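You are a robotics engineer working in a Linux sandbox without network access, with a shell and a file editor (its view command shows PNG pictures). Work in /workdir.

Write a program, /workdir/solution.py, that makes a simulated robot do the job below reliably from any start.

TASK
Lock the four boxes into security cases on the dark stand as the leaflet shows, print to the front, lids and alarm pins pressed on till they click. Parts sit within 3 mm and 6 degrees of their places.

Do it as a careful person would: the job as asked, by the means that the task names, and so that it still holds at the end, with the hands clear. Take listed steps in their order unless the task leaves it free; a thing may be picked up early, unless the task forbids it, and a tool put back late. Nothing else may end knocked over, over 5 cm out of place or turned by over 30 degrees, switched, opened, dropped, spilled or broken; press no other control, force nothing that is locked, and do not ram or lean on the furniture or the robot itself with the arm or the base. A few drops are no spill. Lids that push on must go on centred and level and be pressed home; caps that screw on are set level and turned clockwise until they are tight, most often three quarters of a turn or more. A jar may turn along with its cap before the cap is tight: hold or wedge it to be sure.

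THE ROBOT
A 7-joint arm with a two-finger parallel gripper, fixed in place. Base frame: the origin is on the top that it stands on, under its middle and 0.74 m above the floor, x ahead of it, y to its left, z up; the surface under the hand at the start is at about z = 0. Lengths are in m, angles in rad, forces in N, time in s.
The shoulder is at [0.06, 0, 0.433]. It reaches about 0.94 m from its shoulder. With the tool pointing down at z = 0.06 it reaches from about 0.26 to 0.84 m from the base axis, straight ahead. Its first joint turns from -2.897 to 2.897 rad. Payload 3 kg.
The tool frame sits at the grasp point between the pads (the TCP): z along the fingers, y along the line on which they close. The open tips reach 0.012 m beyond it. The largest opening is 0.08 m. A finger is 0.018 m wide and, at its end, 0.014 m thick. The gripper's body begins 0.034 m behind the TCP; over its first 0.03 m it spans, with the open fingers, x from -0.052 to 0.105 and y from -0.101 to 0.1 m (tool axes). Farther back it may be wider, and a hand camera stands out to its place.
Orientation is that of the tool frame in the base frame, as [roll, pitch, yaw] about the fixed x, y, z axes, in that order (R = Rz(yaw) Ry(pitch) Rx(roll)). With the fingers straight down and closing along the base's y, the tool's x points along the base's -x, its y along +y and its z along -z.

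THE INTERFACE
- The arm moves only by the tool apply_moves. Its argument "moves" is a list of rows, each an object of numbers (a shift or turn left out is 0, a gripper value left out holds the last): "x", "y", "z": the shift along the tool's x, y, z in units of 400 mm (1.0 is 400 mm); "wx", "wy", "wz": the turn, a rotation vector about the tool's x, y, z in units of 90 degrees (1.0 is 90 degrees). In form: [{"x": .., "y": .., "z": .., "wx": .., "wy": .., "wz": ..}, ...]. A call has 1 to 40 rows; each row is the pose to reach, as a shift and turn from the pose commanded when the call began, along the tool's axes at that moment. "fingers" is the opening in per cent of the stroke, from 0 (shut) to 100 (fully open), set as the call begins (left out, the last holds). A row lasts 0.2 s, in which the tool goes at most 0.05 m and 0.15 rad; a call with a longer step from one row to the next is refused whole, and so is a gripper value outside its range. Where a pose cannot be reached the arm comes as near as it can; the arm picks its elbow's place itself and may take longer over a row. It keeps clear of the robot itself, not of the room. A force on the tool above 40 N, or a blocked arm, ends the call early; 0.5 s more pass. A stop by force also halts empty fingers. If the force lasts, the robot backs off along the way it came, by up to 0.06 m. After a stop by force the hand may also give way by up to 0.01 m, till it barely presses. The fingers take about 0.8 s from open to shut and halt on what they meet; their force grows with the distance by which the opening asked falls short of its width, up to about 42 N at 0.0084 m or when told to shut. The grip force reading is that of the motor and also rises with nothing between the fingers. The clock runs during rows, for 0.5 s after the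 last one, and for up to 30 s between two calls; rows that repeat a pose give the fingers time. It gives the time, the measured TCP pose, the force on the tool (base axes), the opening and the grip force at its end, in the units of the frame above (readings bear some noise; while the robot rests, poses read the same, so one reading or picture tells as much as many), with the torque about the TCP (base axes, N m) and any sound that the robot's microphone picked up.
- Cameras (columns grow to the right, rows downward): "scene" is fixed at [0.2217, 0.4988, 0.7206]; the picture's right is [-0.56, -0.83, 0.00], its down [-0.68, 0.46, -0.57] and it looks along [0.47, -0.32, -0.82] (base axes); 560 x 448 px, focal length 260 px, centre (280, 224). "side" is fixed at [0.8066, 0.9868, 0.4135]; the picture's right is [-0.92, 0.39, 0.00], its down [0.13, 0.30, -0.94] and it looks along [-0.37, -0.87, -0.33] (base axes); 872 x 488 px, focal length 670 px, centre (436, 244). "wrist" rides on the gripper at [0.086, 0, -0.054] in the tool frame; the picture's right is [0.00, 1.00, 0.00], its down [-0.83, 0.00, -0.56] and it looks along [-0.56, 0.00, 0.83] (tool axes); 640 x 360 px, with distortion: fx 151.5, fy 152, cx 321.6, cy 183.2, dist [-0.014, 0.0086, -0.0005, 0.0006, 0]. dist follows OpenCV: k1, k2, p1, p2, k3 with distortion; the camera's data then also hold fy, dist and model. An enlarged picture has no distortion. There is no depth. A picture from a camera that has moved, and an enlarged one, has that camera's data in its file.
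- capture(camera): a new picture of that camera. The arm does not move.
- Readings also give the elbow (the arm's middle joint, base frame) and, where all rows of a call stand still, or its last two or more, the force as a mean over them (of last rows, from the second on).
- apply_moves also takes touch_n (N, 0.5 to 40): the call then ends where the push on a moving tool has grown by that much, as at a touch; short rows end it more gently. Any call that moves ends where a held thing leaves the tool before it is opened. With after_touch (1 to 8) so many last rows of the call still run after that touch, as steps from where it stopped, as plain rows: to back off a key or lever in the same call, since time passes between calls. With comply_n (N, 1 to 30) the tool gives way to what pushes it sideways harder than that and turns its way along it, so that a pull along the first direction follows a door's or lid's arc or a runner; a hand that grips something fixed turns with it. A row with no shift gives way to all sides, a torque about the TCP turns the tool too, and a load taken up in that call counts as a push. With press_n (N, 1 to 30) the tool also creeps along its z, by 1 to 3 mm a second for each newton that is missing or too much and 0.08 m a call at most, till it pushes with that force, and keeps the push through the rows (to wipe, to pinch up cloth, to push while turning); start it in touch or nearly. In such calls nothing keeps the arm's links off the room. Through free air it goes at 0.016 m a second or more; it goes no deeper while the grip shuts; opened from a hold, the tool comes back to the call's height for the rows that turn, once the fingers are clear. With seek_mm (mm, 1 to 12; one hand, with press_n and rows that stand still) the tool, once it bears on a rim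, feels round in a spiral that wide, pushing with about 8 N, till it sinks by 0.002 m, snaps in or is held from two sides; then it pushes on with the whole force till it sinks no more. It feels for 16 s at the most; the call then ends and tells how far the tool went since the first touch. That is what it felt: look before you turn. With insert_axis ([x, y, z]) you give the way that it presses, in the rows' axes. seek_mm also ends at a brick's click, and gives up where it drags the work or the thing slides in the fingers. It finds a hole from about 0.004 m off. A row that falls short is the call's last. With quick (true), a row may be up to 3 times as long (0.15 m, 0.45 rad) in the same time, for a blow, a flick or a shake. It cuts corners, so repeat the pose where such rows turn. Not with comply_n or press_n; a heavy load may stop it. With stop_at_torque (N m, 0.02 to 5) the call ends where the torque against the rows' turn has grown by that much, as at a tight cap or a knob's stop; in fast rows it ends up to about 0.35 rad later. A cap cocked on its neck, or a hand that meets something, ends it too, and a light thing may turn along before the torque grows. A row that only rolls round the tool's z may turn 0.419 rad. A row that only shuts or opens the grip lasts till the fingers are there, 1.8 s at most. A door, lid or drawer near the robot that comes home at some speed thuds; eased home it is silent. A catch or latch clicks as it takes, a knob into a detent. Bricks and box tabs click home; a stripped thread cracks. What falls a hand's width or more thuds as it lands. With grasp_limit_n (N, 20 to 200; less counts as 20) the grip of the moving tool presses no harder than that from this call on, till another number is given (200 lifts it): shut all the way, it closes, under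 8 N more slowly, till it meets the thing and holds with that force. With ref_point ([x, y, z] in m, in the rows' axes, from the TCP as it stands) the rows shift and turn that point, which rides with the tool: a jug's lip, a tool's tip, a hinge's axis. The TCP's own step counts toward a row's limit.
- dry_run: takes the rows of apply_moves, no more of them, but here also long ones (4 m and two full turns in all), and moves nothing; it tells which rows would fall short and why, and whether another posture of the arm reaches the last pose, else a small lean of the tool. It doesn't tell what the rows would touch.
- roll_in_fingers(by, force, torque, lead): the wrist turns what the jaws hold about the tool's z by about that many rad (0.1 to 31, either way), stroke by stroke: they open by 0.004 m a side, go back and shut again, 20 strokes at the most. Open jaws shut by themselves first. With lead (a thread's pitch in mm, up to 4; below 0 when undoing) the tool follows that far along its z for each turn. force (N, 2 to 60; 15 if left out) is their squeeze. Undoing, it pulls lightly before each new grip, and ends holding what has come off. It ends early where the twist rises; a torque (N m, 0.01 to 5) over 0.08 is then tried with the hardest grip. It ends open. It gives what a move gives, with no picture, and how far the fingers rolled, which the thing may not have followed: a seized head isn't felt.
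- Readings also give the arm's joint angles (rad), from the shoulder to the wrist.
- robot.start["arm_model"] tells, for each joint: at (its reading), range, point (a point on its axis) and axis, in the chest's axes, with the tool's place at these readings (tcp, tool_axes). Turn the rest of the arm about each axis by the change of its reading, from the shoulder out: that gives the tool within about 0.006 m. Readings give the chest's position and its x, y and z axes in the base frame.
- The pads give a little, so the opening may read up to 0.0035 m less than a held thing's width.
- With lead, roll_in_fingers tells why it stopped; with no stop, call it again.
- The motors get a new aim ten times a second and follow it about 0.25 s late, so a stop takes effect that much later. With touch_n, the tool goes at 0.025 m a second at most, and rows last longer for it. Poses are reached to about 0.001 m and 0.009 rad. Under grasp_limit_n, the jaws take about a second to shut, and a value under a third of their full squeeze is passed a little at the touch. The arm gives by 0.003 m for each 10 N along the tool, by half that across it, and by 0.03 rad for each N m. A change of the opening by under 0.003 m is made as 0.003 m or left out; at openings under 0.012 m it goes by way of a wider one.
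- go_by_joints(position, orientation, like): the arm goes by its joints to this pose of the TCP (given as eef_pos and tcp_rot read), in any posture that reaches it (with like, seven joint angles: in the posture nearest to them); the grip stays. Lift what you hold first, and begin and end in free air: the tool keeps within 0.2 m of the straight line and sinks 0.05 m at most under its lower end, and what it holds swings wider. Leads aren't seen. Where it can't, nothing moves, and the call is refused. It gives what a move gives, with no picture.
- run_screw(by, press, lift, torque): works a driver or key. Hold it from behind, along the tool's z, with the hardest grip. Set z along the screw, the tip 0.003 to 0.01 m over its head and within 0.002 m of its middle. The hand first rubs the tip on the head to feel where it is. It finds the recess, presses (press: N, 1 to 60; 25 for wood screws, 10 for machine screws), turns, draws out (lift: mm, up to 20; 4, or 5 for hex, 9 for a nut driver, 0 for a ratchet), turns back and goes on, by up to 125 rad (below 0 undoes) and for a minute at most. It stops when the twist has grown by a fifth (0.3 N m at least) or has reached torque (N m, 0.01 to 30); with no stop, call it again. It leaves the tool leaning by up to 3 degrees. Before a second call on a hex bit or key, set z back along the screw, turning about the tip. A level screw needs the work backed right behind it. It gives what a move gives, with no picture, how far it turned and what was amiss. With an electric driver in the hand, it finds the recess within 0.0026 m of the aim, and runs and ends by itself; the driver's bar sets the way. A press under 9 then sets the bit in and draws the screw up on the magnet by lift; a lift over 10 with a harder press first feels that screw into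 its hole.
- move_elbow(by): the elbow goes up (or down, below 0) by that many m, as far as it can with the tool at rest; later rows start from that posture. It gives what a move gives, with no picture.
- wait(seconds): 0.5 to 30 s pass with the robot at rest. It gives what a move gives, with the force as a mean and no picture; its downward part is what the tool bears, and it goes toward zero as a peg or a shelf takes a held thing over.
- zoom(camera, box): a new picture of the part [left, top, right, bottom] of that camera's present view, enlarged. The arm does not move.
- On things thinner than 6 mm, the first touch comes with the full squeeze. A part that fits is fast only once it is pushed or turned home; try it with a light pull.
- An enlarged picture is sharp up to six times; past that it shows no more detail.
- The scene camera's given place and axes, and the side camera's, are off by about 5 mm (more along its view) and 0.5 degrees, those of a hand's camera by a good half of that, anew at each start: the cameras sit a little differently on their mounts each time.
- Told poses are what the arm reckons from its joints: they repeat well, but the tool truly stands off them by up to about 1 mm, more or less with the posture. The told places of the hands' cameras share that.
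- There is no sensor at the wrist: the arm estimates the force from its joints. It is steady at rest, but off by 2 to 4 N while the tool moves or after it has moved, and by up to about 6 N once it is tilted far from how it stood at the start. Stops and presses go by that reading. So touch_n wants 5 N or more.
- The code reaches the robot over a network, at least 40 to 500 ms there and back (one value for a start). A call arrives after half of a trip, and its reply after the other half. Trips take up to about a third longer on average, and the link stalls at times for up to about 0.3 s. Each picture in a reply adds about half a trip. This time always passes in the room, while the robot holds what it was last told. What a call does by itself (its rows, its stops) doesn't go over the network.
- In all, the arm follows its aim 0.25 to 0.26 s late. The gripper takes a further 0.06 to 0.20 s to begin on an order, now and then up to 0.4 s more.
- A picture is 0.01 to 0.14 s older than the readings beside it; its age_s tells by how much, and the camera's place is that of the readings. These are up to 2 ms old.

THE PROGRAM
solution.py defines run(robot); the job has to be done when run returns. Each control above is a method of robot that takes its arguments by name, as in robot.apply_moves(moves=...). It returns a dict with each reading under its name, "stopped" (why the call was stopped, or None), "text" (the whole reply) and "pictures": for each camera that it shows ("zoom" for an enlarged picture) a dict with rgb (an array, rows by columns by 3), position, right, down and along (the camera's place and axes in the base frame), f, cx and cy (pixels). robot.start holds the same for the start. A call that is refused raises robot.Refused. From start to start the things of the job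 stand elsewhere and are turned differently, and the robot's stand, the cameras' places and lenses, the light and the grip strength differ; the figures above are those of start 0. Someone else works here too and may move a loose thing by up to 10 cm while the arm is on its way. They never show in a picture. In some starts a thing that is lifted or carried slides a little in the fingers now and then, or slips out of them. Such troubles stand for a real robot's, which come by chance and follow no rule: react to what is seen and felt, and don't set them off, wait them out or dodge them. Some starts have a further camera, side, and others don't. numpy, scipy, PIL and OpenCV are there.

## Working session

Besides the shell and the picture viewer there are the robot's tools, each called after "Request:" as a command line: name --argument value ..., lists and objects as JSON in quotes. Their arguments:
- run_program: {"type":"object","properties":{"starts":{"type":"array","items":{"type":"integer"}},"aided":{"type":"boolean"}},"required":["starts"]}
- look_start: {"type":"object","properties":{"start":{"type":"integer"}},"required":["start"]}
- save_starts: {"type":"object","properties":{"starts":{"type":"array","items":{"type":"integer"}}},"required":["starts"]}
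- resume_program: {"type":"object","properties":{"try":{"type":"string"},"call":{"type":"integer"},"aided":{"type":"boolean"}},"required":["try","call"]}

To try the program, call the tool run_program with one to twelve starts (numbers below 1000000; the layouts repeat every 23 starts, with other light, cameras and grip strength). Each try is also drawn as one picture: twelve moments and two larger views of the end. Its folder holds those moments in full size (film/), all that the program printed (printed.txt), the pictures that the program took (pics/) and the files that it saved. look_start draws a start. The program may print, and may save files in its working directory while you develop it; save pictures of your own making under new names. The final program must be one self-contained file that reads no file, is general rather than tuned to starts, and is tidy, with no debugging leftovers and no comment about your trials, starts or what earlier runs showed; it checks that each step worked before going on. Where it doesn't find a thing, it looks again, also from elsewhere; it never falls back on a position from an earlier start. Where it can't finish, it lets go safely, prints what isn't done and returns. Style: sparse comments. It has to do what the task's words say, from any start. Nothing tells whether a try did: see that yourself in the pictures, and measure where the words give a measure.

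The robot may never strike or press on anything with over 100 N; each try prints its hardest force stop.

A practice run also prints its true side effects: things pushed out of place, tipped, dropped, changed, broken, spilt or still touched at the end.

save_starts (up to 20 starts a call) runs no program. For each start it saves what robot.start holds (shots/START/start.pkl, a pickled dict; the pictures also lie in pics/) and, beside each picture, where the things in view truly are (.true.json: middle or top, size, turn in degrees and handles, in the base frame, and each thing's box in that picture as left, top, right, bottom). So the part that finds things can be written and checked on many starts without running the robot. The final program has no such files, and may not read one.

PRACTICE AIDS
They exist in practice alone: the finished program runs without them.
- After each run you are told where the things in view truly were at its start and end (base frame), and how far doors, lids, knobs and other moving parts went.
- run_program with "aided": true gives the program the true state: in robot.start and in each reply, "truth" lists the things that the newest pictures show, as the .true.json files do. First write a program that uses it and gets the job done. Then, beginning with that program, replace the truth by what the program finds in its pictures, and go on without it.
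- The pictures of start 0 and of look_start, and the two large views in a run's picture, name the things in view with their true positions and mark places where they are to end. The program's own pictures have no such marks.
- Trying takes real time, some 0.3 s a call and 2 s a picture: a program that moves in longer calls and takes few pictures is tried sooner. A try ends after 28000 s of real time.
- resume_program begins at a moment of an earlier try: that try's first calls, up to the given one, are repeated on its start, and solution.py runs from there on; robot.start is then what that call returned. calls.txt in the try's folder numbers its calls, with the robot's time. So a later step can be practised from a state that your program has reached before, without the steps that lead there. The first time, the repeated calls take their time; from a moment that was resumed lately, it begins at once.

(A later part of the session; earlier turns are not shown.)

```bash
cd /workdir && cat src/p4_grips.py src/p5_sight.py
```

```text
# ---------------------------------------------------------------- choosing a grip

def face_grips(kind, bounds, closing, dips, face):
    """Tool poses, widths and costs for fingers that reach over one face of a zone."""
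    low, high = np.reshape(bounds, (3, 2)).T
    size, across, topmost = high - low, np.cross(closing, face), face[2] > .5
    room = max(np.abs(across) @ size / 2 - PAD_HALF, 0)
    offsets = np.linspace(-room, room, 2 * int(room / (.008 if topmost else .016) + .6) + 1) if room > .004 else [0]
    tilts = np.radians(np.arange(-56, 57, 7) if topmost else np.arange(-54, 55, 9))
    middle, width = (low + high) / 2 + face * size / 2, closing @ size
    for side, tilt, offset, dip in itertools.product((1, -1), tilts, offsets, dips):
        z, y = np.sin(tilt) * across - np.cos(tilt) * face, side * closing
        tcp = middle + offset * across + (TIP * np.cos(tilt) + PAD_HALF * abs(np.sin(tilt)) - dip) * face
        x = np.cross(y, z)
        cost = ((dips[0] - dip) * 60 + max(width - .06, 0) * 40 + .3 * (not topmost)
                + (.15 * (1 - x[0]) if kind is not PIN else 1. * (dips[0] < .01)))
        if kind.hue:
            # How a box or pin leans in the fingers shows only if the camera sees one of its sides.
            eye = place(axes(x, y, z, tcp), CAMERA[:3, 3]) - (low + high) / 2
            cost += 1.5 * (1 - np.clip((np.abs(eye) - size / 2)[:2].max() / np.linalg.norm(eye) / .3, 0, 1)) ** 2
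        yield axes(x, y, z, tcp), width, cost


class Grips:
    """Ways to set the hand on a part: tool poses in the part's frame, with width, opening and cost."""

    def __init__(self, kind, found, play):
        self.kind = kind
        self.T, self.width, self.cost = (np.array(column) for column in zip(*found))
        self.opening = np.minimum(self.width + play, STROKE)

    @staticmethod
    def holding(kind):
        faces = (Z, X, -Z) if kind is PIN else (Z, X, Y, -X, -Y, -Z)
        found = [grip for bounds, closings, dips in kind.zones for k in closings for face in faces
                 if not face[k] and bounds[2 * k + 1] - bounds[2 * k] < STROKE - .006
                 for grip in face_grips(kind, bounds, np.eye(3)[k], dips, face)]
        T, width, _ = (np.array(column) for column in zip(*found))
        own = np.minimum(fingers(width + .002).at(T).gap(kind.hull) + .004, HAND.at(T).gap(kind.hull))
        return Grips(kind, itertools.compress(found, own > .004), .012)

    @staticmethod
    def pressing(kind):
        """Shut fingertips on the middle of the part's top."""
        top, found = 2 * kind.hull.half[0, 2] * Z, []
        for yaw, tilt in itertools.product(np.arange(24) * np.pi / 12, np.radians(np.arange(-42, 43, 7))):
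            T = frame(turn=yaw * Z) @ frame(turn=(np.pi + tilt) * Y)
            T[:3, 3] = top - place(T, np.array([PAD_HALF * np.sign(round(-T[2, 0], 3)), 0, TIP]))
            found.append((T, 0, 0))
        return Grips(kind, found, 0)

    @staticmethod
    def sliding():
        """The fingers in two of the stand's pockets, on the web between them."""
        front, back = ROWS['wide'] + HALVES['wide'][1] + PLAY, ROWS['tall'] - HALVES['tall'][1] - PLAY
        found = [grip for x in COLUMNS for grip in face_grips(STAND, (x, x, front, back, 0, STAND_TOP), Y, (.011,), Z)]
        return Grips(STAND, [grip for grip in found if grip[0][2, 2] < -.95], .01)

    def rate(self, T, rise, room, most, handicap=0, count=3000):
        """For each grip that costs under the most: its cost on the part at T, the tool's pose and the posture."""
        spins = 1 if self.kind is not PIN or not self.width.any() else 18 if most < 1.5 and T[2, 2] > .99 else 40
        tools = (T @ frame(turn=np.outer(np.arange(spins), 2 * np.pi / spins * Z)))[None] @ self.T[:, None]
        tilt = np.arccos(np.clip(-tools[..., 2, 2], -1, 1))
        lever = np.cross(tools[..., :3, 3] - place(T, self.kind.hull.T[0, :3, 3]), tools[..., :3, 1])[..., 2]
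        cost = (tilt ** 2 + (lever / .05) ** 2 + 3 * np.maximum(-tools[..., 2, 0] - .3, 0)) / 2 + squeeze(1.15 - tilt, 0, .15)
        prior, q = (self.cost + handicap)[:, None] + cost, np.zeros(cost.shape + (7,))

        def cheapest(n):
            cost[(cost + prior >= most) | (cost + prior > np.sort(cost + prior, None)[:n][-1])] = np.inf
            return np.isfinite(cost)

        if (tried := cheapest(4 * count)).any():
            cost[tried] += hand_cost(tools[tried], self.opening[tried.nonzero()[0]], room)
        if (tried := cheapest(count)).any():
            extra, run = best_posture(raised(tools[tried][:, None], np.array([0, rise])), room)
            overhung = np.isinf(hand_cost(raised(tools[tried], .025), self.opening[tried.nonzero()[0]], room))
            cost[tried], q[tried] = np.where(overhung, np.inf, cost[tried] + extra), run[:, 0]
        best = np.arange(len(cost)), cost.argmin(1)
        return cost[best], tools[best], q[best]


def hand_cost(T, opening, room):
    """Cost of the hand's nearness to the room, for tool poses T."""
    if len(T) > BATCH:
        return np.concatenate([hand_cost(T[k:k + BATCH], opening[k:k + BATCH], room) for k in range(0, len(T), BATCH)])
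    body = HAND.at(T).gap(room.near(T[..., :3, 3], .19))
    tips = fingers(opening).at(T).gap(room.near(T[..., :3, 3], .08))
    return squeeze(body, .003, .012) + .3 * squeeze(tips, .0008, .0015) + .5 * squeeze(HAND.at(T).gap(PLATE), .016, .025)


# ---------------------------------------------------------------- fitting edges in pictures

class View:
    """An enlarged, hence undistorted, picture, with the pose of its camera and where the hand was."""

    def __init__(self, picture, correction=np.eye(4), hand=Blocks.of()):
        u, _, v = np.linalg.svd(np.c_[picture['right'], picture['down'], picture['along']])
        self.T = axes(*(u @ v).T, picture['position']) @ correction
        self.rgb, self.f, self.hand = picture['rgb'], picture['f'], hand
        self.centre = np.array([picture['cx'], picture['cy']]) - .5
        self.image = cv2.GaussianBlur(np.sqrt(self.rgb.astype(np.float32) + 12), (0, 0), .9)
        self.field, self.noise = edge_field(self.image)

    def pixels(self, local):
        return self.centre + self.f * local[..., :2] / np.maximum(local[..., 2:], 1e-3)

    def project(self, T, points):
        return self.pixels(place(inv(self.T) @ T, points))

    def holds(self, uv, margin=4):
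        return ((uv > margin) & (uv < np.array(self.rgb.shape[1::-1]) - 1 - margin)).all(-1)

    def edges_near(self, uv, along, reach):
        """The likeliest edge across each point: its offset in pixels, and a weight."""
        normal, steps = along @ [[0, 1], [-1, 0]], np.arange(-reach - 1, reach + 1.01, .5)
        line = uv[:, None] + steps[:, None] * normal[:, None]
        profile = np.mean([read(self.image, line + k * along[:, None], cv2.INTER_CUBIC) for k in (-3, -1.5, 0, 1.5, 3)], 0)
        slope = np.linalg.norm(profile[:, 2:] - profile[:, :-2], axis=2) / self.noise
        before, at, after, steps = slope[:, :-2], slope[:, 1:-1], slope[:, 2:], steps[2:-2]
        merit = ((at >= after) & (at > before)) * at / (at + 4) * np.exp(-(steps / reach) ** 2)
        k = np.arange(len(uv)), merit.argmax(1)
        between = (before[k] - after[k]) / np.minimum(before[k] - 2 * at[k] + after[k], -1e-6) / 4
        return steps[k[1]] + between.clip(-.5, .5), normal, (merit[k] > 0) * at[k] ** 2 / (at[k] ** 2 + 9)


def read(image, uv, how=cv2.INTER_LINEAR):
    table = uv.reshape(len(uv), -1, 2).astype(np.float32)
    return cv2.remap(image, table, None, how, borderMode=cv2.BORDER_REPLICATE).reshape(uv.shape[:-1] + (-1,))


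def edge_field(image):
    """Edge directions as vectors at the doubled angle, of a length up to 1, and the level of the grain."""
    gy, gx = np.gradient(image, axis=(0, 1))
    tensor = cv2.GaussianBlur(np.dstack([dot(gx, gx) - dot(gy, gy), 2 * dot(gx, gy), dot(gx, gx) + dot(gy, gy)]), (0, 0), .7)
    noise = max(np.sqrt(np.quantile(tensor[..., 2], .35)), .012)
    return tensor[..., :2] / (tensor[..., 2:] + 9 * noise ** 2), noise


def doubled(along):
    return np.stack([along[..., 1] ** 2 - along[..., 0] ** 2, -2 * along[..., 0] * along[..., 1]], -1)


def dots(edges, step):
    """Points along edges, and the edges' directions there."""
    run = edges[:, 1] - edges[:, 0]
    counts = np.maximum(np.linalg.norm(run, axis=1) // step, 1).astype(int)
    which = np.repeat(np.arange(len(edges)), counts)
    return edges[which, 0] + run[which] * np.concatenate([(np.arange(n) + .5) / n for n in counts])[:, None], unit(run[which])


def outline(kind, eye):
    side = unit(np.cross(Z, eye))
    limbs = [[z * Z + r * s * side for z in ends] for r, *ends in kind.rounds for s in (1, -1)]
    return np.concatenate([kind.edges, np.reshape(limbs, (-1, 2, 3))])


class Sighting:
    """The edge points of a thing that a view should show."""

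    def __init__(self, view, kind, T, hiders):
        eye = place(inv(T), view.T[:3, 3])
        self.step = max(.001, 4 * np.linalg.norm(eye) / view.f)
        points, ways = dots(outline(kind, eye), self.step)
        uv = view.project(T, points)
        # An edge that is seen nearly end on keeps only as many points as its length in the picture calls for.
        spans = np.linalg.norm(view.project(T, points + self.step * ways) - uv, axis=1)
        facing = ~kind.solids.hide(eye, points) & (np.diff(np.cumsum(np.minimum(spans / 3, 1)).round(), prepend=0) > 0)
        seen = facing & view.holds(uv) & ~hiders.hide(view.T[:3, 3], place(T, points))
        self.view, self.points, self.ways = view, points[seen], ways[seen]
        self.share = seen.sum() / facing.sum() if seen.sum() >= 12 else 0

    def trace(self, T):
        uv = self.view.project(T, self.points)
        return uv, unit(self.view.project(T, self.points + 1e-4 * self.ways) - uv)

    def score(self, T):
        """How well the picture's edges lie along the thing's: near 0 by chance, 1 at best."""
        if not self.share:
            return 0
        uv, along = self.trace(T)
        return dot(read(self.view.field, uv), doubled(along)).mean()


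def adjust(sightings, poses, sigma, x, reaches=(3, 2, 1.5)):
    """Refines the parameters x, where poses(x) gives a pose for each sighting and sigma their prior spread."""
    for reach in reaches:
        rows = []
        nudged = [poses(x + dx) for dx in 1e-5 * np.eye(len(x))]
        for k, (s, T) in enumerate(zip(sightings, poses(x))):
            uv, along = s.trace(T)
            offset, normal, weight = s.view.edges_near(uv, along, reach)
            moved = s.view.project(np.array([n[k] for n in nudged]), s.points)
            rows.append((dot(moved - uv, normal).T / 1e-5, offset, weight))
        J, offset, weight = map(np.concatenate, zip(*rows))
        step = np.zeros(len(x))
        for _ in range(6):
            w = weight / (1 + ((J @ step - offset) / (.3 * reach)) ** 2) / 2
            step = np.linalg.solve(J.T @ (J * w[:, None]) + np.diag(sigma ** -2), J.T @ (w * offset) - x / sigma ** 2)
        x = x + step
    return x


def locate(view, kind, T, spread, hiders, pivot=None):
    """Best pose of a thing near T, and its score; spread bounds the shifts and turns in the pivot's axes."""
    pivot, spread = T if pivot is None else pivot, np.array(spread)
    rest = inv(pivot) @ T

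    def pose(x):
        return pivot @ frame(x[..., :3], x[..., 3:]) @ rest

    first = Sighting(view, kind, T, hiders)
    if not first.share:
        return T, 0
    thin = slice(None, None, len(first.points) // 250 + 1)
    points, (uv, along) = first.points[thin], (a[thin] for a in first.trace(T))
    travel = np.linalg.norm(view.project(pose(np.diag(spread)), points) - uv, axis=-1).mean(1)
    grain = next(g for g in 2.5 * 1.15 ** np.arange(40) if np.prod(2 * (travel // g) + 1) < 5000)
    grid = [np.arange(-n, n + 1) * s / (n + .5) for n, s in zip(travel // grain, spread)]
    grid = np.stack(np.meshgrid(*grid), -1).reshape(-1, 6)
    field = cv2.GaussianBlur(view.field, (0, 0), .35 * grain)
    merit = dot(read(field, view.project(pose(grid), points)), doubled(along)).mean(1)
    found = []
    for _ in range(3):
        x = grid[merit.argmax()]
        merit[np.linalg.norm((grid - x) / spread * travel, axis=1) < 2.2 * grain] = -1
        sighting = Sighting(view, kind, pose(x), hiders)
        if sighting.share:
            x = adjust([sighting], lambda x: [pose(x)], spread / 2, x, (grain, 2, 1.5))
            found.append((pose(x), sighting.score(pose(x))))
    return max(found, key=lambda f: f[1], default=(T, 0))


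def search(view, group, centre, radius, yaws, cell=.004):
    """Likely level poses of a group within the radius of the centre, best first."""
    points, ways = dots(group.tops, 2.5 * cell)
    points, ways = points[np.abs(ways[:, 2]) < .3], ways[np.abs(ways[:, 2]) < .3]
    n, rim = int(radius / cell), int(np.linalg.norm(points[:, :2], axis=1).max() / cell) + 2
    ticks = np.arange(-n - rim, n + rim + 1) * cell
    ground = np.stack(np.broadcast_arrays(ticks[None] + centre[0], ticks[:, None] + centre[1], 0), -1)
    image = cv2.GaussianBlur(view.image, (0, 0), max(.3 * view.f * cell / np.linalg.norm(view.T[:3, 3] - centre), .3))
    levels, level_of = np.unique(np.round((points[:, 2] + centre[2]) / cell) * cell, return_inverse=True)
    fields = [edge_field(read(image, uv))[0] * view.holds(uv)[..., None]
              for uv in (view.project(np.eye(4), ground + level * Z) for level in levels)]
    found = []
    for yaw in yaws:
        T, total = frame(turn=yaw * Z), 0
        cells = np.round(place(T, points)[:, :2] / cell).astype(int) + rim
        for (i, j), way, level in zip(cells, doubled(place(T, ways)).astype(np.float32), level_of):
            total = total + fields[level][j:j + 2 * n + 1, i:i + 2 * n + 1] @ way
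        j, i = np.unravel_index(total.argmax(), total.shape)
        found.append((total[j, i], frame(ground[j + rim, i + rim] + centre[2] * Z, yaw * Z)))
    best = []
    for _, T in sorted(found, key=lambda f: -f[0]):
        if all(apart(T, B)[0] > .015 or apart(T, B)[1] > .3 for B in best):
            best.append(T)
    return best[:3]


def finger_marks(width):
    """The edges of the pads that the hand camera sees, in the tool frame."""
    near, far, back, tip = .0094, -.0079, PAD_BACK, .0107
    marks = np.array([((near, .0093, -.0035), (near, .0093, .009)), ((near, .01425, -.0035), (near, .01425, .009)),
                      ((near, .001, back), (near, .007, back)), ((far, .001, back), (far, .007, back)),
                      ((.008, .0081, back), (-.008, .0081, back)), ((near, .0098, tip), (near, .0132, tip))]) + width / 2 * Y
    return Kind('fingers', np.concatenate([marks, marks * (1, -1, 1)]), [])
```

```bash
cd /workdir && cat src/p6_hunt.py src/p7_motion.py
```

```text
# ---------------------------------------------------------------- finding a part that lies anyhow

CELL, BINS = .004, 12
FLIPS = np.array([np.diag(d) for d in ((1, 1, 1, 1), (-1, -1, 1, 1), (1, -1, -1, 1), (-1, 1, -1, 1))])


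def directions(n):
    """Unit vectors in all directions, n to an eighth of a turn."""
    ticks = np.array(list(itertools.product(range(-n, n + 1), repeat=3)))
    return unit(np.tan(ticks[np.abs(ticks).max(1) == n] * np.pi / 4 / n))


def upright(up):
    """The least turn that makes this direction point up."""
    return frame(turn=np.arccos(np.clip(up[2], -1, 1)) * unit(np.cross(up + 1e-9 * X, Z)))


def silhouette(view, blocks):
    mask = np.zeros(view.rgb.shape[:2], np.uint8)
    for corners in place(inv(view.T), blocks.corners()).reshape(-1, 8, 3):
        if corners[:, 2].min() > .005:
            cv2.fillConvexPoly(mask, cv2.convexHull(view.pixels(corners).astype(np.int32)), 1)
    return mask


class Clues:
    """What a view shows of a kind of part, leaving out what the known things account for."""

    def __init__(self, view, kind, known):
        self.view, self.hiders = view, Blocks.join([view.hand, MOUNT] + [t.kind.solids.at(t.T) for t in known])
        lines = np.zeros(view.rgb.shape[:2], np.uint8)
        for thing in known:
            s = Sighting(view, thing.kind, thing.T, self.hiders)
            for u, along in zip(*s.trace(thing.T)):
                cv2.line(lines, np.rint(u - 3 * along).astype(int), np.rint(u + 3 * along).astype(int), 1, 3)
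        self.fresh = 1 - lines.astype(np.float32)
        hue, self.vivid, _ = cv2.split(cv2.cvtColor(cv2.GaussianBlur(view.rgb.astype(np.float32), (0, 0), .8), cv2.COLOR_RGB2HSV))
        if kind.hue is not None:
            twins = silhouette(view, Blocks.join([t.kind.solids.at(t.T) for t in known if t.kind is kind]))
            self.tint = (np.abs((hue - kind.hue[0] + 180) % 360 - 180) < 24) * ((self.vivid - kind.hue[1]) / .17).clip(0, 1) * (1 - .6 * twins)

    def support(self, kind, T):
        """The length of edge, and of colour, that speaks for a pose less that against it; and the length in view."""
        s = Sighting(self.view, kind, T, self.hiders)
        if not s.share:
            return np.zeros(2)
        uv, along = s.trace(T)
        weight = s.step * (.3 + .7 * read(self.fresh, uv)[:, 0])
        merit = weight @ (dot(read(self.view.field, uv), doubled(along)) - .3)
        if kind.hue is not None:
            core = silhouette(self.view, Blocks(kind.hull.T[:1], kind.hull.half[:1] * .7).at(T))
            merit += weight.sum() * min((self.tint * core).sum() / max(core.sum(), 1) - .45, 0)
        return np.array([merit, weight.sum()])

    def contrast(self, kind, T):
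        """How much more of the part's colour lies just inside its outline than just outside."""
        mask, bare = silhouette(self.view, kind.solids.at(T)), silhouette(self.view, self.view.hand) == 0
        depths = [cv2.distanceTransform(side, cv2.DIST_L2, 3) for side in (mask, 1 - mask)]
        inside, outside = (self.tint[bare & (depth > 1.5) & (depth < 7)] for depth in depths)
        return (inside.sum() - outside.sum()) / max(len(inside), len(outside), 1)

    def print_match(self, kind, T):
        """How well the pale patches on a box's front and back agree with its print."""
        half, view, total = kind.hull.half[0], self.view, 0
        for side in (1, -1):
            x, z = np.meshgrid(*[np.arange(.003 - h, h - .002, .002) for h in half[::2]])
            points = np.stack([x, side * half[1] + 0 * x, z + half[2]], -1).reshape(-1, 3)
            facing = side * unit(place(inv(T), view.T[:3, 3]) - points.mean(0))[1]
            points = points[view.holds(view.project(T, points)) & ~self.hiders.hide(view.T[:3, 3], place(T, points))]
            if facing > .15 and len(points) > 40:
                inked, vivid = kind.patches.distances(points).min(1) < 0, read(self.vivid, view.project(T, points))[:, 0]
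                if 0 < inked.mean() < 1:
                    total -= facing * len(points) / x.size * np.corrcoef(inked, vivid)[0, 1]
        return total

    def volume(self, cells, ways, tinted):
        """For each way that an edge may run, and last for the colour: how well each cell is borne out, in per cent."""
        view, eye = self.view, self.view.T[:3, 3]
        local = place(inv(view.T), cells).astype(np.float32)
        uv = view.pixels(local)
        seen = view.holds(uv) & (local[..., 2] > .03)
        hiders = self.hiders.near(np.linspace(eye, cells.mean((0, 1, 2)), 8), .25)
        hidden = [hiders.hide(eye, level.reshape(-1, 3), .003).reshape(level.shape[:2]) for level in cells[::2, ::2, ::2]]
        seen &= ~np.repeat(hidden, 2, 0).repeat(2, 1).repeat(2, 2)
        u, v = np.moveaxis(np.where(seen[..., None], uv + .5, 0).astype(int), -1, 0)
        size = 2 * int(.7 * CELL * view.f / np.median(local[..., 2]) + .5) + 1
        disc, angles = cv2.getStructuringElement(cv2.MORPH_ELLIPSE, (size, size)), np.arange(BINS) * np.pi / BINS
        maps = [cv2.dilate((view.field @ d).clip(0) ** 4 * (.35 + .65 * self.fresh), disc)
                for d in doubled(np.c_[np.cos(angles), np.sin(angles)]).astype(np.float32)]
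        found, slope = (100 * np.dstack(maps)).astype(np.int8)[v, u], local[..., :2] / local[..., 2:]
        layers = []
        for way in (ways @ view.T[:3, :3]).astype(np.float32):
            angle = np.arctan2(way[1] - slope[..., 1] * way[2], way[0] - slope[..., 0] * way[2])
            layers.append(np.take_along_axis(found, np.rint(angle * BINS / np.pi).astype(int)[..., None] % BINS, -1)[..., 0])
        return np.where(seen, layers + [(100 * self.tint[v, u] if tinted else 0 * u).astype(np.int8)], np.int8(25))


def rough_poses(clues, kind, centre, radius, ceiling):
    """Poses of a part, its foot under the ceiling and its middle within the radius, that the views bear out best."""
    corners, ways = kind.hull.corners(), directions(2)[:49]
    middle = (corners.min(0) + corners.max(0)) / 2
    rim = int(np.linalg.norm(corners - middle, axis=1).max() / CELL) + 2
    n, levels = 2 * (int(radius / CELL) + rim), int(ceiling / CELL) + 1
    k = np.meshgrid(np.arange(levels + 2 * rim + levels % 2), np.arange(n) - n // 2, np.arange(n) - n // 2, indexing='ij')
    cells = np.stack(k[::-1], -1) * CELL + centre * (1, 1, 0)
    volume = sum((c.volume(cells, ways, kind.hue is not None) for c in clues), np.int16([-40 * len(clues)]))
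    volume = volume.reshape(len(ways) + 1, -1) // len(clues)
    inner = np.minimum(*(np.minimum(a, -a) for a in k[1:]))[:levels].ravel() > rim - n // 2
    first, last = np.flatnonzero(inner)[[0, -1]]
    barred, found = np.where(inner, 0, -9999).astype(np.int16)[first:last], []
    body = place(kind.hull.T[0], kind.hull.half[0] * .5 * directions(1)[np.abs(directions(1)).min(1) > .5] * 3 ** .5).repeat(2, 0)
    ups = directions(4)
    for up in ups[(ups[:, :2].min(1) >= 0) & (ups[:, 1] * (kind is PIN) == 0) | (kind.hue is None)]:
        eye = middle + .3 * up + 1e-6 * X
        points, along = (np.concatenate(a) for a in zip(*[dots(e[None], .002) for e in outline(kind, eye)]))
        keep = np.flatnonzero(~kind.solids.hide(eye, points) & (np.abs(along @ up) < .9))
        keep = keep[np.unique(np.c_[points[keep] // .007, np.abs(along[keep]).argmax(1)], axis=0, return_index=True)[1]]
        points, along = np.concatenate([points[keep], body[:99 * (kind.hue is not None)]]), along[keep]
        for yaw in np.arange(36) * np.pi / 18:
            T = frame(turn=yaw * Z) @ upright(up)
            T[:3, 3] = np.r_[-place(T, middle)[:2], -place(T, corners)[:, 2].min()]
            offsets = np.rint(place(T, points) / CELL).astype(int) @ (1, n, n * n)
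            layers = np.r_[np.abs(along @ T[:3, :3].T @ ways.T).argmax(1), [-1] * (len(points) - len(along))].astype(int)
            total = barred.copy()
            for layer, offset in zip(layers, offsets):
                total += volume[layer, first + offset:last + offset]
            found.append((total.max() / len(points) ** .5, frame(cells.reshape(-1, 3)[first + total.argmax()]) @ T))
    return [T for _, T in sorted(found, key=lambda f: -f[0])]


def refine(clues, kind, T):
    """The pose near T that fits all views best."""
    centre, sigma = kind.hull.T[0], np.array([.004] * 3 + [.1, .1, .001 if kind is PIN else .1])
    wide = max(6, np.mean([.006 * c.view.f / apart(c.view.T, T @ centre)[0] for c in clues]))
    for reach in ((wide, .65 * wide), (.45 * wide, 2, 1.5)):
        sightings = [s for c in clues if (s := Sighting(c.view, kind, T, c.hiders)).share]
        if sightings:
            def poses(x):
                return [T @ centre @ frame(x[:3], x[3:]) @ inv(centre)] * len(sightings)

            T = poses(adjust(sightings, poses, sigma, np.zeros(6), reach))[0]
    return T


def credit(clues, kind, T):
    """How much the views speak for a pose: as a length of edge, and as a score from 0 to 1."""
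    merit, length = sum(c.support(kind, T) for c in clues)
    return merit, .3 + merit / max(length, .04 * len(clues))


def hunt(clues, kind, solids, centre, radius, ceiling, guesses):
    """The likeliest pose of a part that rests on the solids, and its score."""
    def judged(T):
        T = refine(clues, kind, T)
        merit, score = credit(clues, kind, T)
        return merit * np.interp(kind.hull.at(T).gap(solids), (-.011, -.004, .003, .009), (0, 1, 1, .6)), T, score

    starts, middle = [], kind.hull.T[0]
    for T in rough_poses(clues, kind, centre, radius, ceiling)[:600]:
        gaps = [apart(T @ middle, S @ middle) for S in starts]
        if len(starts) < 30 and all(d > .007 or a > .3 for d, a in gaps) and sum(d < .025 for d, _ in gaps) < 10:
            starts.append(T)
    found = sorted(map(judged, starts + guesses), key=lambda f: -f[0])
    changes = np.concatenate([FLIPS[1:], frame(np.r_[np.eye(3), -np.eye(3)] * .0035), frame(turn=np.r_[np.eye(3), -np.eye(3)] * .15)])
    for _ in range(2):
        found = sorted(found + [judged(T) for T in found[0][1] @ middle @ changes @ inv(middle)], key=lambda f: -f[0])
    return found[0][1:]


def right_way_up(clues, kind, T):
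    """Of the poses in which a box has the same outline, the one that its print shows; and whether that is plain."""
    middle = kind.hull.T[0]
    poses = T @ middle @ FLIPS @ inv(middle)
    matches = np.array([sum(c.print_match(kind, P) for c in clues) for P in poses])
    second, best = np.sort(matches)[-2:]
    return poses[matches.argmax()], best > max(1.6 * second, second + .3, .4)


# ---------------------------------------------------------------- moving the arm

def between(A, B, fractions):
    fractions = np.asarray(fractions)[:, None]
    T = frame(turn=fractions * turn_of(B @ inv(A))) @ A
    T[:, :3, 3] = A[:3, 3] + fractions * (B - A)[:3, 3]
    return T


def eased(A, B, pace=.035):
    """A straight run of poses that starts and ends gently."""
    distance, angle = apart(A, B)
    t = np.linspace(0, 1, int(1.5 * max(distance / pace, angle / .12)) + 3)[1:]
    return list(between(A, B, t * t * (3 - 2 * t)))


def steady(A, B, pace):
    return list(between(A, B, np.linspace(0, 1, int(apart(A, B)[0] / pace) + 2)[1:]))


class Space:
    """The postures that keep the arm, and the body that it carries, a margin off the room and off the robot."""

    def __init__(self, room, body, margin):
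        self.room, self.body, self.margin = room, body, margin

    def clear(self, q0, q1):
        q = np.linspace(q0, q1, int(np.abs(q1 - q0).max() / .04) + 1)
        T = forward(q)[0]
        to_room, to_self = arm_gaps(q, self.room)
        to_trunk = self.body.distances(place(inv(T), TRUNK[:, :3])) - TRUNK[:, 3:]
        return (min(to_room.min(), to_self.min(), to_trunk.min()) > self.margin / 2 and T[:, 2, 2].max() < .3
                and self.body.at(T).gap(self.room.near(T[:, :3, 3], .22)).min() > self.margin)

    def column(self, T, q, least):
        """The clear postures straight above T, each with its rise and the tool's height."""
        found = []
        for rise in np.r_[np.arange(0, least, .02), least + np.arange(0, .24, .015)]:
            q = track(raised(T, rise), q)
            if q is None or rise and min(arm_gaps(q, self.room)) < .004:
                break
            if rise >= least and self.clear(q, q):
                found.append((rise, T[2, 3] + rise, q))
        return found

    def route(self, starts, goals):
        """How far to rise in one column, and the postures to swing through to the other; none if no way is found."""
        def cost(pair):
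            (rise, start, _), (drop, goal, _) = pair
            return max(start, goal) + .3 * (rise + drop) + .02 * (rise > 0)

        if not (starts and goals):
            return 0, []
        for (rise, _, q0), (_, _, q1) in sorted(itertools.product(starts, goals), key=cost):
            if self.clear(q0, q1):
                return rise, [q1]
        trees = [[[q] for *_, q in column[:7:2]] for column in (starts, goals)]
        middle, chance = (starts[0][2] + goals[0][2]) / 2, np.random.default_rng(0)
        for k, spread in enumerate(np.linspace(.15, 1, 1200)):
            via = (middle + spread * chance.normal(size=7)).clip(LIMITS[:, 0] + .1, LIMITS[:, 1] - .1)
            if not self.clear(via, via):
                continue
            nearest = [min(tree, key=lambda path: np.linalg.norm(path[-1] - via)) for tree in trees]
            joins = [self.clear(path[-1], via) for path in nearest]
            if all(joins):
                way = self.shortened(nearest[0] + [via] + nearest[1][::-1])
                return next(rise for rise, _, q in starts if q is way[0]), way[1:]
            if any(joins) and k > 300:
                side = joins.index(True)
                trees[side].append(nearest[side] + [via])
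        return 0, []

    def shortened(self, way):
        skip = next(k for k in range(len(way) - 1, 0, -1) if k == 1 or self.clear(way[0], way[k]))
        return way[:1] + (self.shortened(way[skip:]) if skip < len(way) - 1 else way[skip:])


class Arm:
    """The robot's moves, in base-frame poses."""

    def __init__(self, robot):
        self.robot, self.clicks, self.least_width = robot, 0, -1
        self.note(robot.start)
        self.aim = self.T

    def note(self, reply, aim=None):
        self.T = frame(reply['eef_pos'], Rotation.from_euler('xyz', reply['tcp_rot']).as_rotvec())
        self.q, self.force = np.array(reply['joint angles']), np.array(reply['wrist_force'])
        self.width, self.stopped = reply['grip_width'], reply['stopped']
        self.aim = self.T if self.stopped else aim
        self.clicks += any(word in line for line in reply['text'].splitlines() if line.startswith('heard') for word in ('click', 'snap'))
        if self.width < self.least_width:
            raise Trouble('the part slipped out of the fingers')

    def follow(self, poses, opening=None, **options):
        """Runs through the poses; false if the arm was stopped."""
        if opening is not None:
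            options['fingers'] = float(np.clip(100 * opening / STROKE, 0, 100))
        for k in range(0, len(poses), 40):
            part = poses[k:k + 40]
            rows = [np.r_[D[:3, 3] / .4, turn_of(D) / (np.pi / 2)].tolist() for D in inv(self.aim) @ part]
            moves = [dict(zip(('x', 'y', 'z', 'wx', 'wy', 'wz'), row)) for row in rows]
            self.note(self.robot.apply_moves(moves=moves, **options), part[-1])
            if self.stopped:
                return False
        return True

    def glide(self, T, opening=None):
        """Goes straight to T through free air."""
        if not self.follow(eased(self.aim, T), opening) or apart(self.T, T)[0] > .004:
            self.aim = self.T
            raise Trouble('the arm fell short of its aim')

    def feel(self, T, pace, force):
        """Goes straight toward T; false if it met that force on the way."""
        return self.follow(steady(self.aim, T, pace), touch_n=force)

    def grip(self, opening):
        self.least_width = -1
        self.follow([self.aim], opening)

    def swing(self, q):
        """Goes to a posture along the straight line between the joint angles, in hops that hardly bow."""
        def flat(q0, q1):
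            path = forward(np.linspace(q0, q1, 15))[0][:, :3, 3]
            bow = np.linalg.norm(path - np.linspace(path[0], path[-1], 15), axis=1).max()
            return bow < .16 and path[:, 2].min() > min(path[0, 2], path[-1, 2]) - .035

        hops = next(h for h in (np.linspace(self.q, q, n) for n in itertools.count(2)) if all(map(flat, h, h[1:])))
        for q in hops[1:]:
            self.hop(q)

    def hop(self, q, splits=3):
        T = forward(q)[0]
        try:
            self.note(self.robot.go_by_joints(position=T[:3, 3].tolist(), like=q.tolist(),
                                              orientation=Rotation.from_matrix(T[:3, :3]).as_euler('xyz').tolist()), T)
        except self.robot.Refused:
            if splits:
                self.hop((self.q + q) / 2, splits - 1)
                self.hop(q, splits - 1)
            else:
                self.follow(list(forward(np.linspace(self.q, q, int(np.abs(q - self.q).sum() / .06) + 2))[0]))
        if self.stopped:
            raise Trouble('the arm was stopped on its way')

    def rise(self, height, way=Z):
        """Goes straight up by that much, or as far as the arm can."""
        q = self.q
        goals = [T for T in frame(np.linspace(0, height * way, 6)[1:]) @ self.aim if q is not None and (q := track(T, q)) is not None]
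        if goals and not self.follow(eased(self.aim, goals[-1])):
            raise Trouble('the arm was stopped on its way up')
        if apart(self.aim, self.T)[0] > .004:
            self.aim = self.T

    def back_away(self, room, body):
        """Turns the joints a little, to take the links away from whatever they are close to."""
        options = self.q + np.random.default_rng(0).uniform(-.2, .2, (200, 7))
        paths = np.linspace(self.q, options.clip(LIMITS[:, 0] + .05, LIMITS[:, 1] - .05), 6, axis=1)
        gaps = np.minimum(*arm_gaps(paths, room))
        for k in np.argsort(-gaps[:, -1]):
            if gaps[k].argmin() == 0 and body.at(forward(paths[k])[0]).gap(room).min() > .01:
                return self.swing(paths[k, -1])

    def travel(self, T, q, least, room, load=Blocks.of()):
        """Goes over everything in the room to a place at least so high above T, where the posture would be q."""
        body = Blocks.join([HAND, fingers(self.width), load])
        for _ in range(2):
            if min(arm_gaps(self.q, room)) < .004:
                self.back_away(room, body)
        for margin in (.018, .018, .009, .009, .004):
            space = Space(room, body, margin)
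            rise, stops = space.route(space.column(forward(self.q)[0], self.q, 0), space.column(T, q, least))
            if rise:
                self.rise(rise + .003)
            if stops and Space(room, body, .6 * margin).clear(self.q, stops[0]):
                for stop in stops:
                    self.swing(stop)
                return
        raise NoWay('no clear way for the arm')
```

```bash
cd /workdir && cat src/p8_scene.py
```

```text
# ---------------------------------------------------------------- what is where

# How far a thing may be from where it is thought to be: shifts and turns in its own axes, or the tool's.
STANDING = (.007, .007, .0008, .004, .004, .1)
SHIFTED = (.012, .012, .0008, .004, .004, .1)
LYING = (.006, .006, .002, .02, .02, .06)
FIRM = (.0022, .0012, .0022, .004, .004, .004)
SLID = (.009, .0012, .009, .012, .03, .012)
SEATED = (.002, .002, .001, .004, .004, .03)
SNUG = (.002, .002, .0015, .015, .015, .03)
PLACED = (.003, .003, .008, .05, .05, .05)
RESTING = (.007, .007, .0015, .002, .002, .014)
ROUGH = (.012, .012, .004, .01, .01, .08)
LEAFLET_PLACE = np.array([.1, .1, 0])
FAINT, SEEN, SURE = .34, .5, .62


def square(centre, half, height=0):
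    return np.array([(centre[0] + x, centre[1] + y, height) for x in (-half, 0, half) for y in (-half, 0, half)])


class Scene:
    """The things on the table and the cameras that see them."""

    def __init__(self, robot, arm):
        self.robot, self.arm, self.things, self.correction = robot, arm, [], np.eye(4)
        self.furniture = Blocks.join([TABLE, PLATE, CEILING])
        self.mount = inv(arm.T) @ View(robot.start['pictures']['wrist']).T

    def add(self, kind, T, seat=None):
        self.things.append(Thing(kind, T, seat))
        return self.things[-1]

    def shift(self, thing, T):
        change = T @ inv(thing.T)
        for other in self.family(thing):
            other.T = change @ other.T

    def lose(self, part):
        for thing in self.family(part):
            thing.lost, thing.fitted, thing.seat = True, False, None

    def known(self, *without):
        return [t for t in self.things if t not in without and not t.lost]

    def room(self, *without):
        return Blocks.join([self.furniture] + [t.kind.hull.at(t.T) for t in self.known(*without)])

    def hiders(self, view, *without):
        return Blocks.join([view.hand] + [t.kind.solids.at(t.T) for t in self.known(*without)])

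    def family(self, root):
        return [t for t in self.things if t.within(root)]

    def group(self, root):
        return Kind.group([(t.kind, inv(root.T) @ t.T) for t in self.family(root)])

    def corners(self, things):
        return np.concatenate([t.kind.hull.at(t.T).corners() for t in things])

    def fence(self, roots):
        """Puts the wall, with the brackets of its shelf, behind these things and behind the hand."""
        middle = frame(np.mean([t.T[:3, 3] for t in roots], 0), np.angle(sum(np.exp(1j * yaw_of(t.T)) for t in roots)) * Z)
        ahead = np.r_[[t.T[:3, 3] + .22 * middle[:3, 1] for t in roots], HAND.at(self.arm.T).corners()]
        self.wall = middle @ frame((place(inv(middle), ahead)[:, 1].max() + .03) * Y)
        self.furniture = Blocks.join([TABLE, PLATE, CEILING, WALLS.at(self.wall)])

    def bench(self, step):
        """Points all over the part of the table that the job takes up."""
        return place(self.wall, np.array([(x, y, 0) for x in np.arange(-.5, .501, step) for y in np.arange(-.1, -.65, -step)]))

    def free_spots(self):
        """A few bare places on the table, in easy reach."""
        spots, standing = self.bench(.02), Blocks.join([MOUNT] + [t.kind.hull.at(t.T) for t in self.known()])
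        space = np.min([standing.distances(spots + z * Z).min(1) for z in (.005, .06, .12, .2)], 0)
        cost = (2 * squeeze(space, .035, .13) + (np.linalg.norm(spots - SHOULDER * X, axis=1) / .15 - 3.1) ** 2
                + np.linalg.norm(spots - self.stand.T[:3, 3], axis=1))
        chosen = []
        while len(chosen) < 3 and np.isfinite(cost.min()):
            chosen.append(spots[cost.argmin()])
            cost[np.linalg.norm(spots - chosen[-1], axis=1) < .1] = np.inf
        return chosen

    def look(self, points, margin=.012):
        """An enlarged picture of these points from the hand camera."""
        arm, lens = self.arm, self.robot.start['pictures']['wrist']
        size = np.array(lens['rgb'].shape[1::-1])
        local = place(inv(arm.T @ self.mount), points.reshape(-1, 3))
        depth = np.maximum(local[:, 2:], .02)
        uv = (lens['cx'], lens['cy']) + lens['f'] * local[:, :2] / depth
        low, high = (uv - lens['f'] * margin / depth).min(0).clip(0, size), (uv + lens['f'] * margin / depth).max(0).clip(0, size)
        half = np.maximum((high - low) / 2, size / 8)
        centre = ((low + high) / 2).clip(half, size - half)
        reply = self.robot.zoom(camera='wrist', box=np.r_[centre - half, centre + half].tolist())
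        return View(reply['pictures']['zoom'], self.correction, Blocks.join([fingers(arm.width), HAND_FRONT]).at(arm.T))

    def look_at(self, thing):
        return self.look(self.corners([thing]))

    def go_and_see(self, points, room, earlier=(), facing=0 * Z):
        """Takes the hand camera to where it sees these points from near by, and from another side than the earlier views."""
        options, middle, hiders = [], (points.min(0) + points.max(0)) / 2, self.room()
        for yaw, tilt, distance in itertools.product(np.arange(12) * np.pi / 6, np.arange(-.9, .6, .24), (.16, .22, .3, .4, .5, .6)):
            T = frame(turn=yaw * Z) @ frame(turn=(np.pi + tilt) * Y)
            T[:3, 3] = middle - place(T @ self.mount, distance * unit(Z - .2 * Y))
            camera = T @ self.mount
            local, side = place(inv(camera), points), unit(camera[:3, 3] - middle)
            slope = local[:, :2] / np.maximum(local[:, 2:], 1e-3)
            missed = (np.abs(slope[:, 0]) > 1.5) | (slope[:, 1] < -1.1) | (slope[:, 1] > .35) | hiders.hide(camera[:3, 3], points + .003 * Z)
            repeated = sum(6 * max(side @ unit(v.T[:3, 3] - middle) - .8, 0) + .4 * max(1.6 - apart(v.T, camera)[1], 0) for v in earlier)
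            options.append((T, 6 * missed.mean() + 2 * distance - side[2] - 2 * abs(side @ facing) + repeated))
        T, cost = map(np.array, zip(*options))
        extra, q = best_posture(T[:, None], room)
        cost += .5 * extra + squeeze(Blocks.join([HAND, fingers(STROKE)]).at(T).gap(room), .025, .04)
        cost += .08 * np.nan_to_num(np.abs(q[:, 0] - self.arm.q)).max(1)
        for k in cost.argsort()[:min(np.isfinite(cost).sum(), 3)]:
            with contextlib.suppress(NoWay):
                return self.arm.travel(T[k], q[k, 0], 0, room)
        raise NoWay('no place to look from')

    def accept(self, thing, T, score):
        """Takes a fit over if it is good enough; the more it surprises, the better it has to be."""
        corners = thing.kind.hull.corners()
        moved = np.linalg.norm(place(T, corners) - place(thing.T, corners), axis=1).mean()
        if good := score > np.interp(moved, (.0025, .008), (FAINT, SEEN)):
            self.shift(thing, T)
        return good

    def find(self, view, thing, spread=STANDING):
        """Brings a thing's pose up to date if the view shows it about where it was."""
        pivot = thing.T
        if thing.T[2, 2] < .995:
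            spread, pivot = LYING, frame(thing.middle())
        elif thing.kind is PIN:
            spread = (*spread[:5], 1e-3)
        hiders = self.hiders(view, thing).near(np.linspace(view.T[:3, 3], thing.T[:3, 3], 6), .16)
        return self.accept(thing, *locate(view, thing.kind, thing.T, spread, hiders, pivot))

    def stays(self, view, part):
        """Whether a fitted part is still in its place; what is in a case stays with the case."""
        return part.seat is not self.stand or locate(view, part.kind, part.T, SEATED, self.hiders(view, part))[1] > FAINT

    def find_held(self, view, part, trust):
        """Brings the pose of the part in the fingers up to date; it counts as unmoved unless another fits better by the trust."""
        kind, tool, expected = part.kind, self.arm.T, part.T
        clues = Clues(view, kind, self.known(part))
        hiders = clues.hiders.near(np.linspace(view.T[:3, 3], expected[:3, 3], 6), .16)
        leans = tool @ frame(turn=np.outer(np.arange(-.25, .26, .05), Y)) @ inv(tool) @ expected
        fits = [locate(view, kind, expected, FIRM, hiders, tool)] + [locate(view, kind, T, SLID, hiders, tool) for T in leans]
        merits = [score - .3 * apart(T, expected)[1] + (2 * clues.contrast(kind, T) if kind.patches else 0) for T, score in fits]
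        T, score = fits[np.argmax(merits + trust * np.eye(len(fits))[0])]
        if kind.patches:
            # A box's distance shows poorly, but what slides in the fingers goes down rather than sideways.
            pad = place(inv(expected) @ tool, .004 * Z)
            ray, shift = unit(place(T, pad) - view.T[:3, 3]), place(T, pad) - place(expected, pad)
            T = frame(ray * np.clip(-shift[:2] @ ray[:2] / (ray[:2] @ ray[:2] + .04), -.0045, .002)) @ T
        return self.accept(part, T, score)

    def align(self, views, root):
        """Brings up to date the pose of a thing and all that sits in it, taken as one piece."""
        group, family = self.group(root), self.family(root)
        T, score = max((locate(v, group, root.T, RESTING, self.hiders(v, *family)) for v in views), key=lambda f: f[1])
        if score > SEEN and len(views) > 1:
            sightings = [s for v in views if (s := Sighting(v, group, T, self.hiders(v, *family))).share]
            x = adjust(sightings, lambda x: [T @ frame(x[:3], x[3:])] * len(sightings), np.array(RESTING) / 2, np.zeros(6))
            T = T @ frame(x[:3], x[3:])
        return self.accept(root, T, score)

    def calibrate(self, views):
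        """Finds how the hand camera sits on its mount, from the fingers and from views of the level stand."""
        marks, tool, nothing, far = finger_marks(self.arm.width), self.arm.T, Blocks.of(), views[-1]
        near = self.look(place(tool, marks.edges))
        pads = locate(near, marks, tool, (.008, .008, .008, .001, .001, .001), nothing)[0]
        first = inv(near.T) @ tool @ inv(pads) @ near.T
        seen = locate(far, STAND, self.stand.T, (.016, .016, .012, .02, .02, .06), self.hiders(far, self.stand))[0]
        level = far.T @ first @ inv(far.T) @ seen
        level = frame(level[:3, 3] * (1, 1, 0), yaw_of(level) * Z)
        sightings = [Sighting(near, marks, pads, nothing)] + [Sighting(v, STAND, seen, self.hiders(v, self.stand)) for v in views]
        if not all(s.share for s in sightings):
            return False

        def poses(x):
            undo, stand = inv(frame(x[:3], x[3:6])), level @ frame(x[6:9], x[9:12])
            placed = [tool, *frame(x[12:].reshape(-1, 3)) @ stand]
            return [s.view.T @ undo @ inv(s.view.T) @ T for s, T in zip(sightings, placed)]

        sigma = np.array([.004] * 3 + [.007] * 3 + [.005, .005, .0007, .0007, .0007, .02] + [.0004] * 3 * len(views))
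        x = adjust(sightings, poses, sigma, np.r_[first[:3, 3], 0 * sigma[3:]], (9, 7, 5, 3, 2, 1.5, 1.5))
        if min(s.score(T) for s, T in zip(sightings, poses(x))) < SEEN:
            return False
        change = frame(x[:3], x[3:6])
        self.correction, self.stand.T = self.correction @ change, level @ frame(x[6:9], x[9:12])
        for view in views:
            view.T = view.T @ change
        return True

    def seek(self, root, views, centre, radius, swing=np.pi, least=SEEN):
        """Searches the views for a thing together with what sits in it; gives how well it was seen."""
        if root.kind is LEAFLET:
            front = self.trays['lid tray'].T
            centre, radius, yaws = place(front, LEAFLET_PLACE), .13, yaw_of(front) + np.arange(-.3, .31, .06)
        else:
            yaws = yaw_of(root.T) + np.arange(-swing, swing, .087)
        group, fits = self.group(root), [(root.T, 0)]
        for view in views:
            for T in search(view, group, centre * (1, 1, 0), radius, yaws):
                T, score = locate(view, group, T, ROUGH, view.hand)
                if group.hull.at(T).gap(MOUNT) > -.015:
                    fits.append((T, score * min(2 * Sighting(view, group, T, view.hand).share, 1) ** .5))

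        def backing(T, score):
            """A fit counts for more where other views agree with it."""
            return score + sum(max(s - .3, 0) for S, s in fits if S is not T and (np.array(apart(S, T)) < (.03, .1)).all())

        T, score = max(fits, key=lambda fit: backing(*fit))
        # The leaflet's four straight sides fit by chance more easily than the other things' edges.
        score -= .2 * (root.kind is LEAFLET)
        if score > least:
            self.shift(root, frame(T[:3, 3] * (1, 1, 0), yaw_of(T) * Z))
        return score

    def spot(self, root, views, centre, radius):
        """Whether the views show a thing anywhere; a faint find is looked at again, enlarged."""
        score = self.seek(root, views, centre, radius, least=FAINT)
        if FAINT < score < SURE:
            return self.seek(root, [self.look(self.corners(self.family(root)), .04)], root.T[:3, 3], .04) > SEEN
        return score >= SURE

    def survey(self):
        """Finds the stand, the trays with their parts and the leaflet, and calibrates the hand camera."""
        arm, layer = self.arm, TABLE.at(frame(.27 * Z))
        self.stand, self.leaflet, self.trays = self.add(STAND, np.eye(4)), self.add(LEAFLET, np.eye(4)), {}
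        for kind in TRAYS:
            self.trays[kind.name] = tray = self.add(kind, np.eye(4))
            for part, spot in kind.parts:
                self.add(part, frame(spot), tray)
        arm.rise(max(.32 - arm.T[2, 3], .001))
        missing = roots = [self.stand, *self.trays.values()]
        views = [View(p) for p in self.robot.start['pictures'].values()]
        spots = np.array([(x, y, 0) for x in np.arange(-.3, .9, .05) for y in np.arange(-.9, .91, .05)])
        spots = spots[(np.linalg.norm(spots, axis=1) < .9) & (MOUNT.distances(spots).min(1) > .08)]
        centre, radius = .15 * X, .84
        while missing := [t for t in missing if not self.spot(t, views, centre, radius)]:
            if found := [t for t in roots if t not in missing]:
                self.fence(found)
            spots = spots[[all(np.linalg.norm(spot - t.T[:3, 3]) > .17 for t in found) for spot in spots]]
            if not len(spots):
                raise Trouble('not found: ' + ', '.join(t.kind.name for t in missing))
            centre, radius = spots[np.linalg.norm(spots - (found[0].T if found else arm.T)[:3, 3], axis=1).argmin()], .4
            spots, views = spots[np.linalg.norm(spots - centre, axis=1) > .17], []
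            with contextlib.suppress(NoWay):
                self.go_and_see(square(centre, .22), Blocks.join([self.furniture, layer]))
                views = [self.look(square(centre, .22), .1)]
        self.fence(roots)
        aloft = Blocks.join([self.furniture, layer])
        tried, good, self.leaflet.T = [], [], self.trays['lid tray'].T @ frame(LEAFLET_PLACE)
        while len(good) < 2 and len(tried) < 5:
            self.go_and_see(self.corners(self.known(self.leaflet) if good else [self.stand]), aloft, tried)
            tried.append(self.look(self.corners([self.stand]), .05))
            if self.seek(self.stand, tried[-1:], self.stand.T[:3, 3], .12) > SEEN and self.calibrate(good + tried[-1:]):
                good.append(tried[-1])
        if not good:
            raise Trouble('the stand is not seen well')
        self.review(aloft, tried[-1:])

    def review(self, room, views=()):
        """Looks at everything again, from other sides if need be; parts that are not in their places count as lost."""
        views, todo = list(views), self.known()
        for attempt in range(3):
            if attempt or not views:
                self.go_and_see(self.corners([t for t in todo if t.kind is not LEAFLET] or todo), room, views)
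            for root in [t for t in self.known() if t.seat is None and any(u.within(t) for u in todo)]:
                family = self.family(root)
                view = self.look(self.corners(family), .1 if root.kind is LEAFLET else .03)
                if root in todo and not root.kind.zones:
                    if self.seek(root, [view], root.T[:3, 3], .03, .2) < SURE:
                        reach, swing = (.25, np.pi) if attempt and root.kind in TRAYS and len(family) > 2 else (.13, .8)
                        if self.seek(root, [self.look(self.corners(family), reach)], root.T[:3, 3], reach, swing) < SEEN:
                            continue
                        view = self.look(self.corners(family), .03)
                    todo.remove(root)
                todo = [t for t in todo if not (t in family and (self.stays(view, t) if t.fitted else self.find(view, t)))]
            views.append(view)
            if not todo:
                break
        for thing in todo:
            if thing.kind.zones and not (thing.fitted and thing.root() in todo):
                self.lose(thing)

    def height(self, centre, reach):
        corners = self.corners(self.known(self.leaflet))
        return corners[np.linalg.norm((corners - centre)[:, :2], axis=1) < reach, 2].max(initial=0)

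    def go_aloft(self):
        """Lifts the hand; gives the room with a layer over the table for things whose places are in doubt."""
        arm, hand = self.arm, Blocks.join([HAND, fingers(self.arm.width)])
        layer = max(self.height(0, 2) + .025, .135)
        arm.rise(max(layer + .03 - hand.at(arm.T).corners()[:, 2].min(), .002))
        return Blocks.join([self.room(), TABLE.at(frame(min(layer, hand.at(arm.T).corners()[:, 2].min() - .02) * Z))])

    def track_down(self, part):
        """Searches for a lost part round the place where it last was, and then farther out."""
        last, found = part.middle() * (1, 1, 0), []
        around = sorted(self.bench(.25), key=lambda c: np.linalg.norm(c - last))
        for centre in [last] + [c for c in around if MOUNT.distances(c).min() > .075][:8]:
            with contextlib.suppress(NoWay):
                found += self.search_round(part, centre, self.go_aloft())
            if any(score > .55 for _, score in found):
                break
        T, score = max(found, key=lambda f: f[1], default=(None, 0))
        if score < .4:
            return False
        part.T, part.lost, part.stray = T, False, True
        return True

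    def search_round(self, part, centre, room, radius=.19):
        """Poses, with their scores, in which a lost part seems to lie: low down first, then on top of things."""
        kind, views, found = part.kind, [], []
        for _ in range(3):
            self.go_and_see(square(centre, .11, .02), room, views)
            views.append(self.look(square(centre, .14, .02), .04))
        for root in [self.stand, *self.trays.values()]:
            if np.linalg.norm(root.T[:3, 3] - centre) < radius + .13:
                self.align(views, root)
        clues, top = [Clues(v, kind, self.known()) for v in views], self.height(centre, radius)
        solids = Blocks.join([TABLE, MOUNT] + [t.kind.solids.at(t.T) for t in self.known()])
        for ceiling in (.045, top + .008)[:1 + int(top > .04)]:
            T, score = hunt(clues, kind, solids, centre, radius, ceiling, [])
            if score > .4:
                found.append(self.confirm(kind, T, clues, room, solids))
                if found[-1][1] > .55:
                    break
        return found

    def confirm(self, kind, T, earlier, room, solids):
        """Looks at a likely pose from close by; at a box from more sides, till its print is plain."""
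        views, plain = [], True
        while len(views) < 2 or not plain and len(views) < 5:
            points = kind.hull.at(T).corners()
            self.go_and_see(points, room, views, T[:3, 1] * bool(kind.patches and views))
            views.append(self.look(points, .03))
            if len(views) > 1:
                clues = [Clues(v, kind, self.known()) for v in views]
                T, _ = hunt(earlier + clues, kind, solids, points.mean(0), .05, max(points[:, 2].min(), 0) + .015, [T])
                _, score = credit(clues, kind, T)
                if kind.patches and score > .4:
                    T, plain = right_way_up(clues, kind, T)
        return T, score
```

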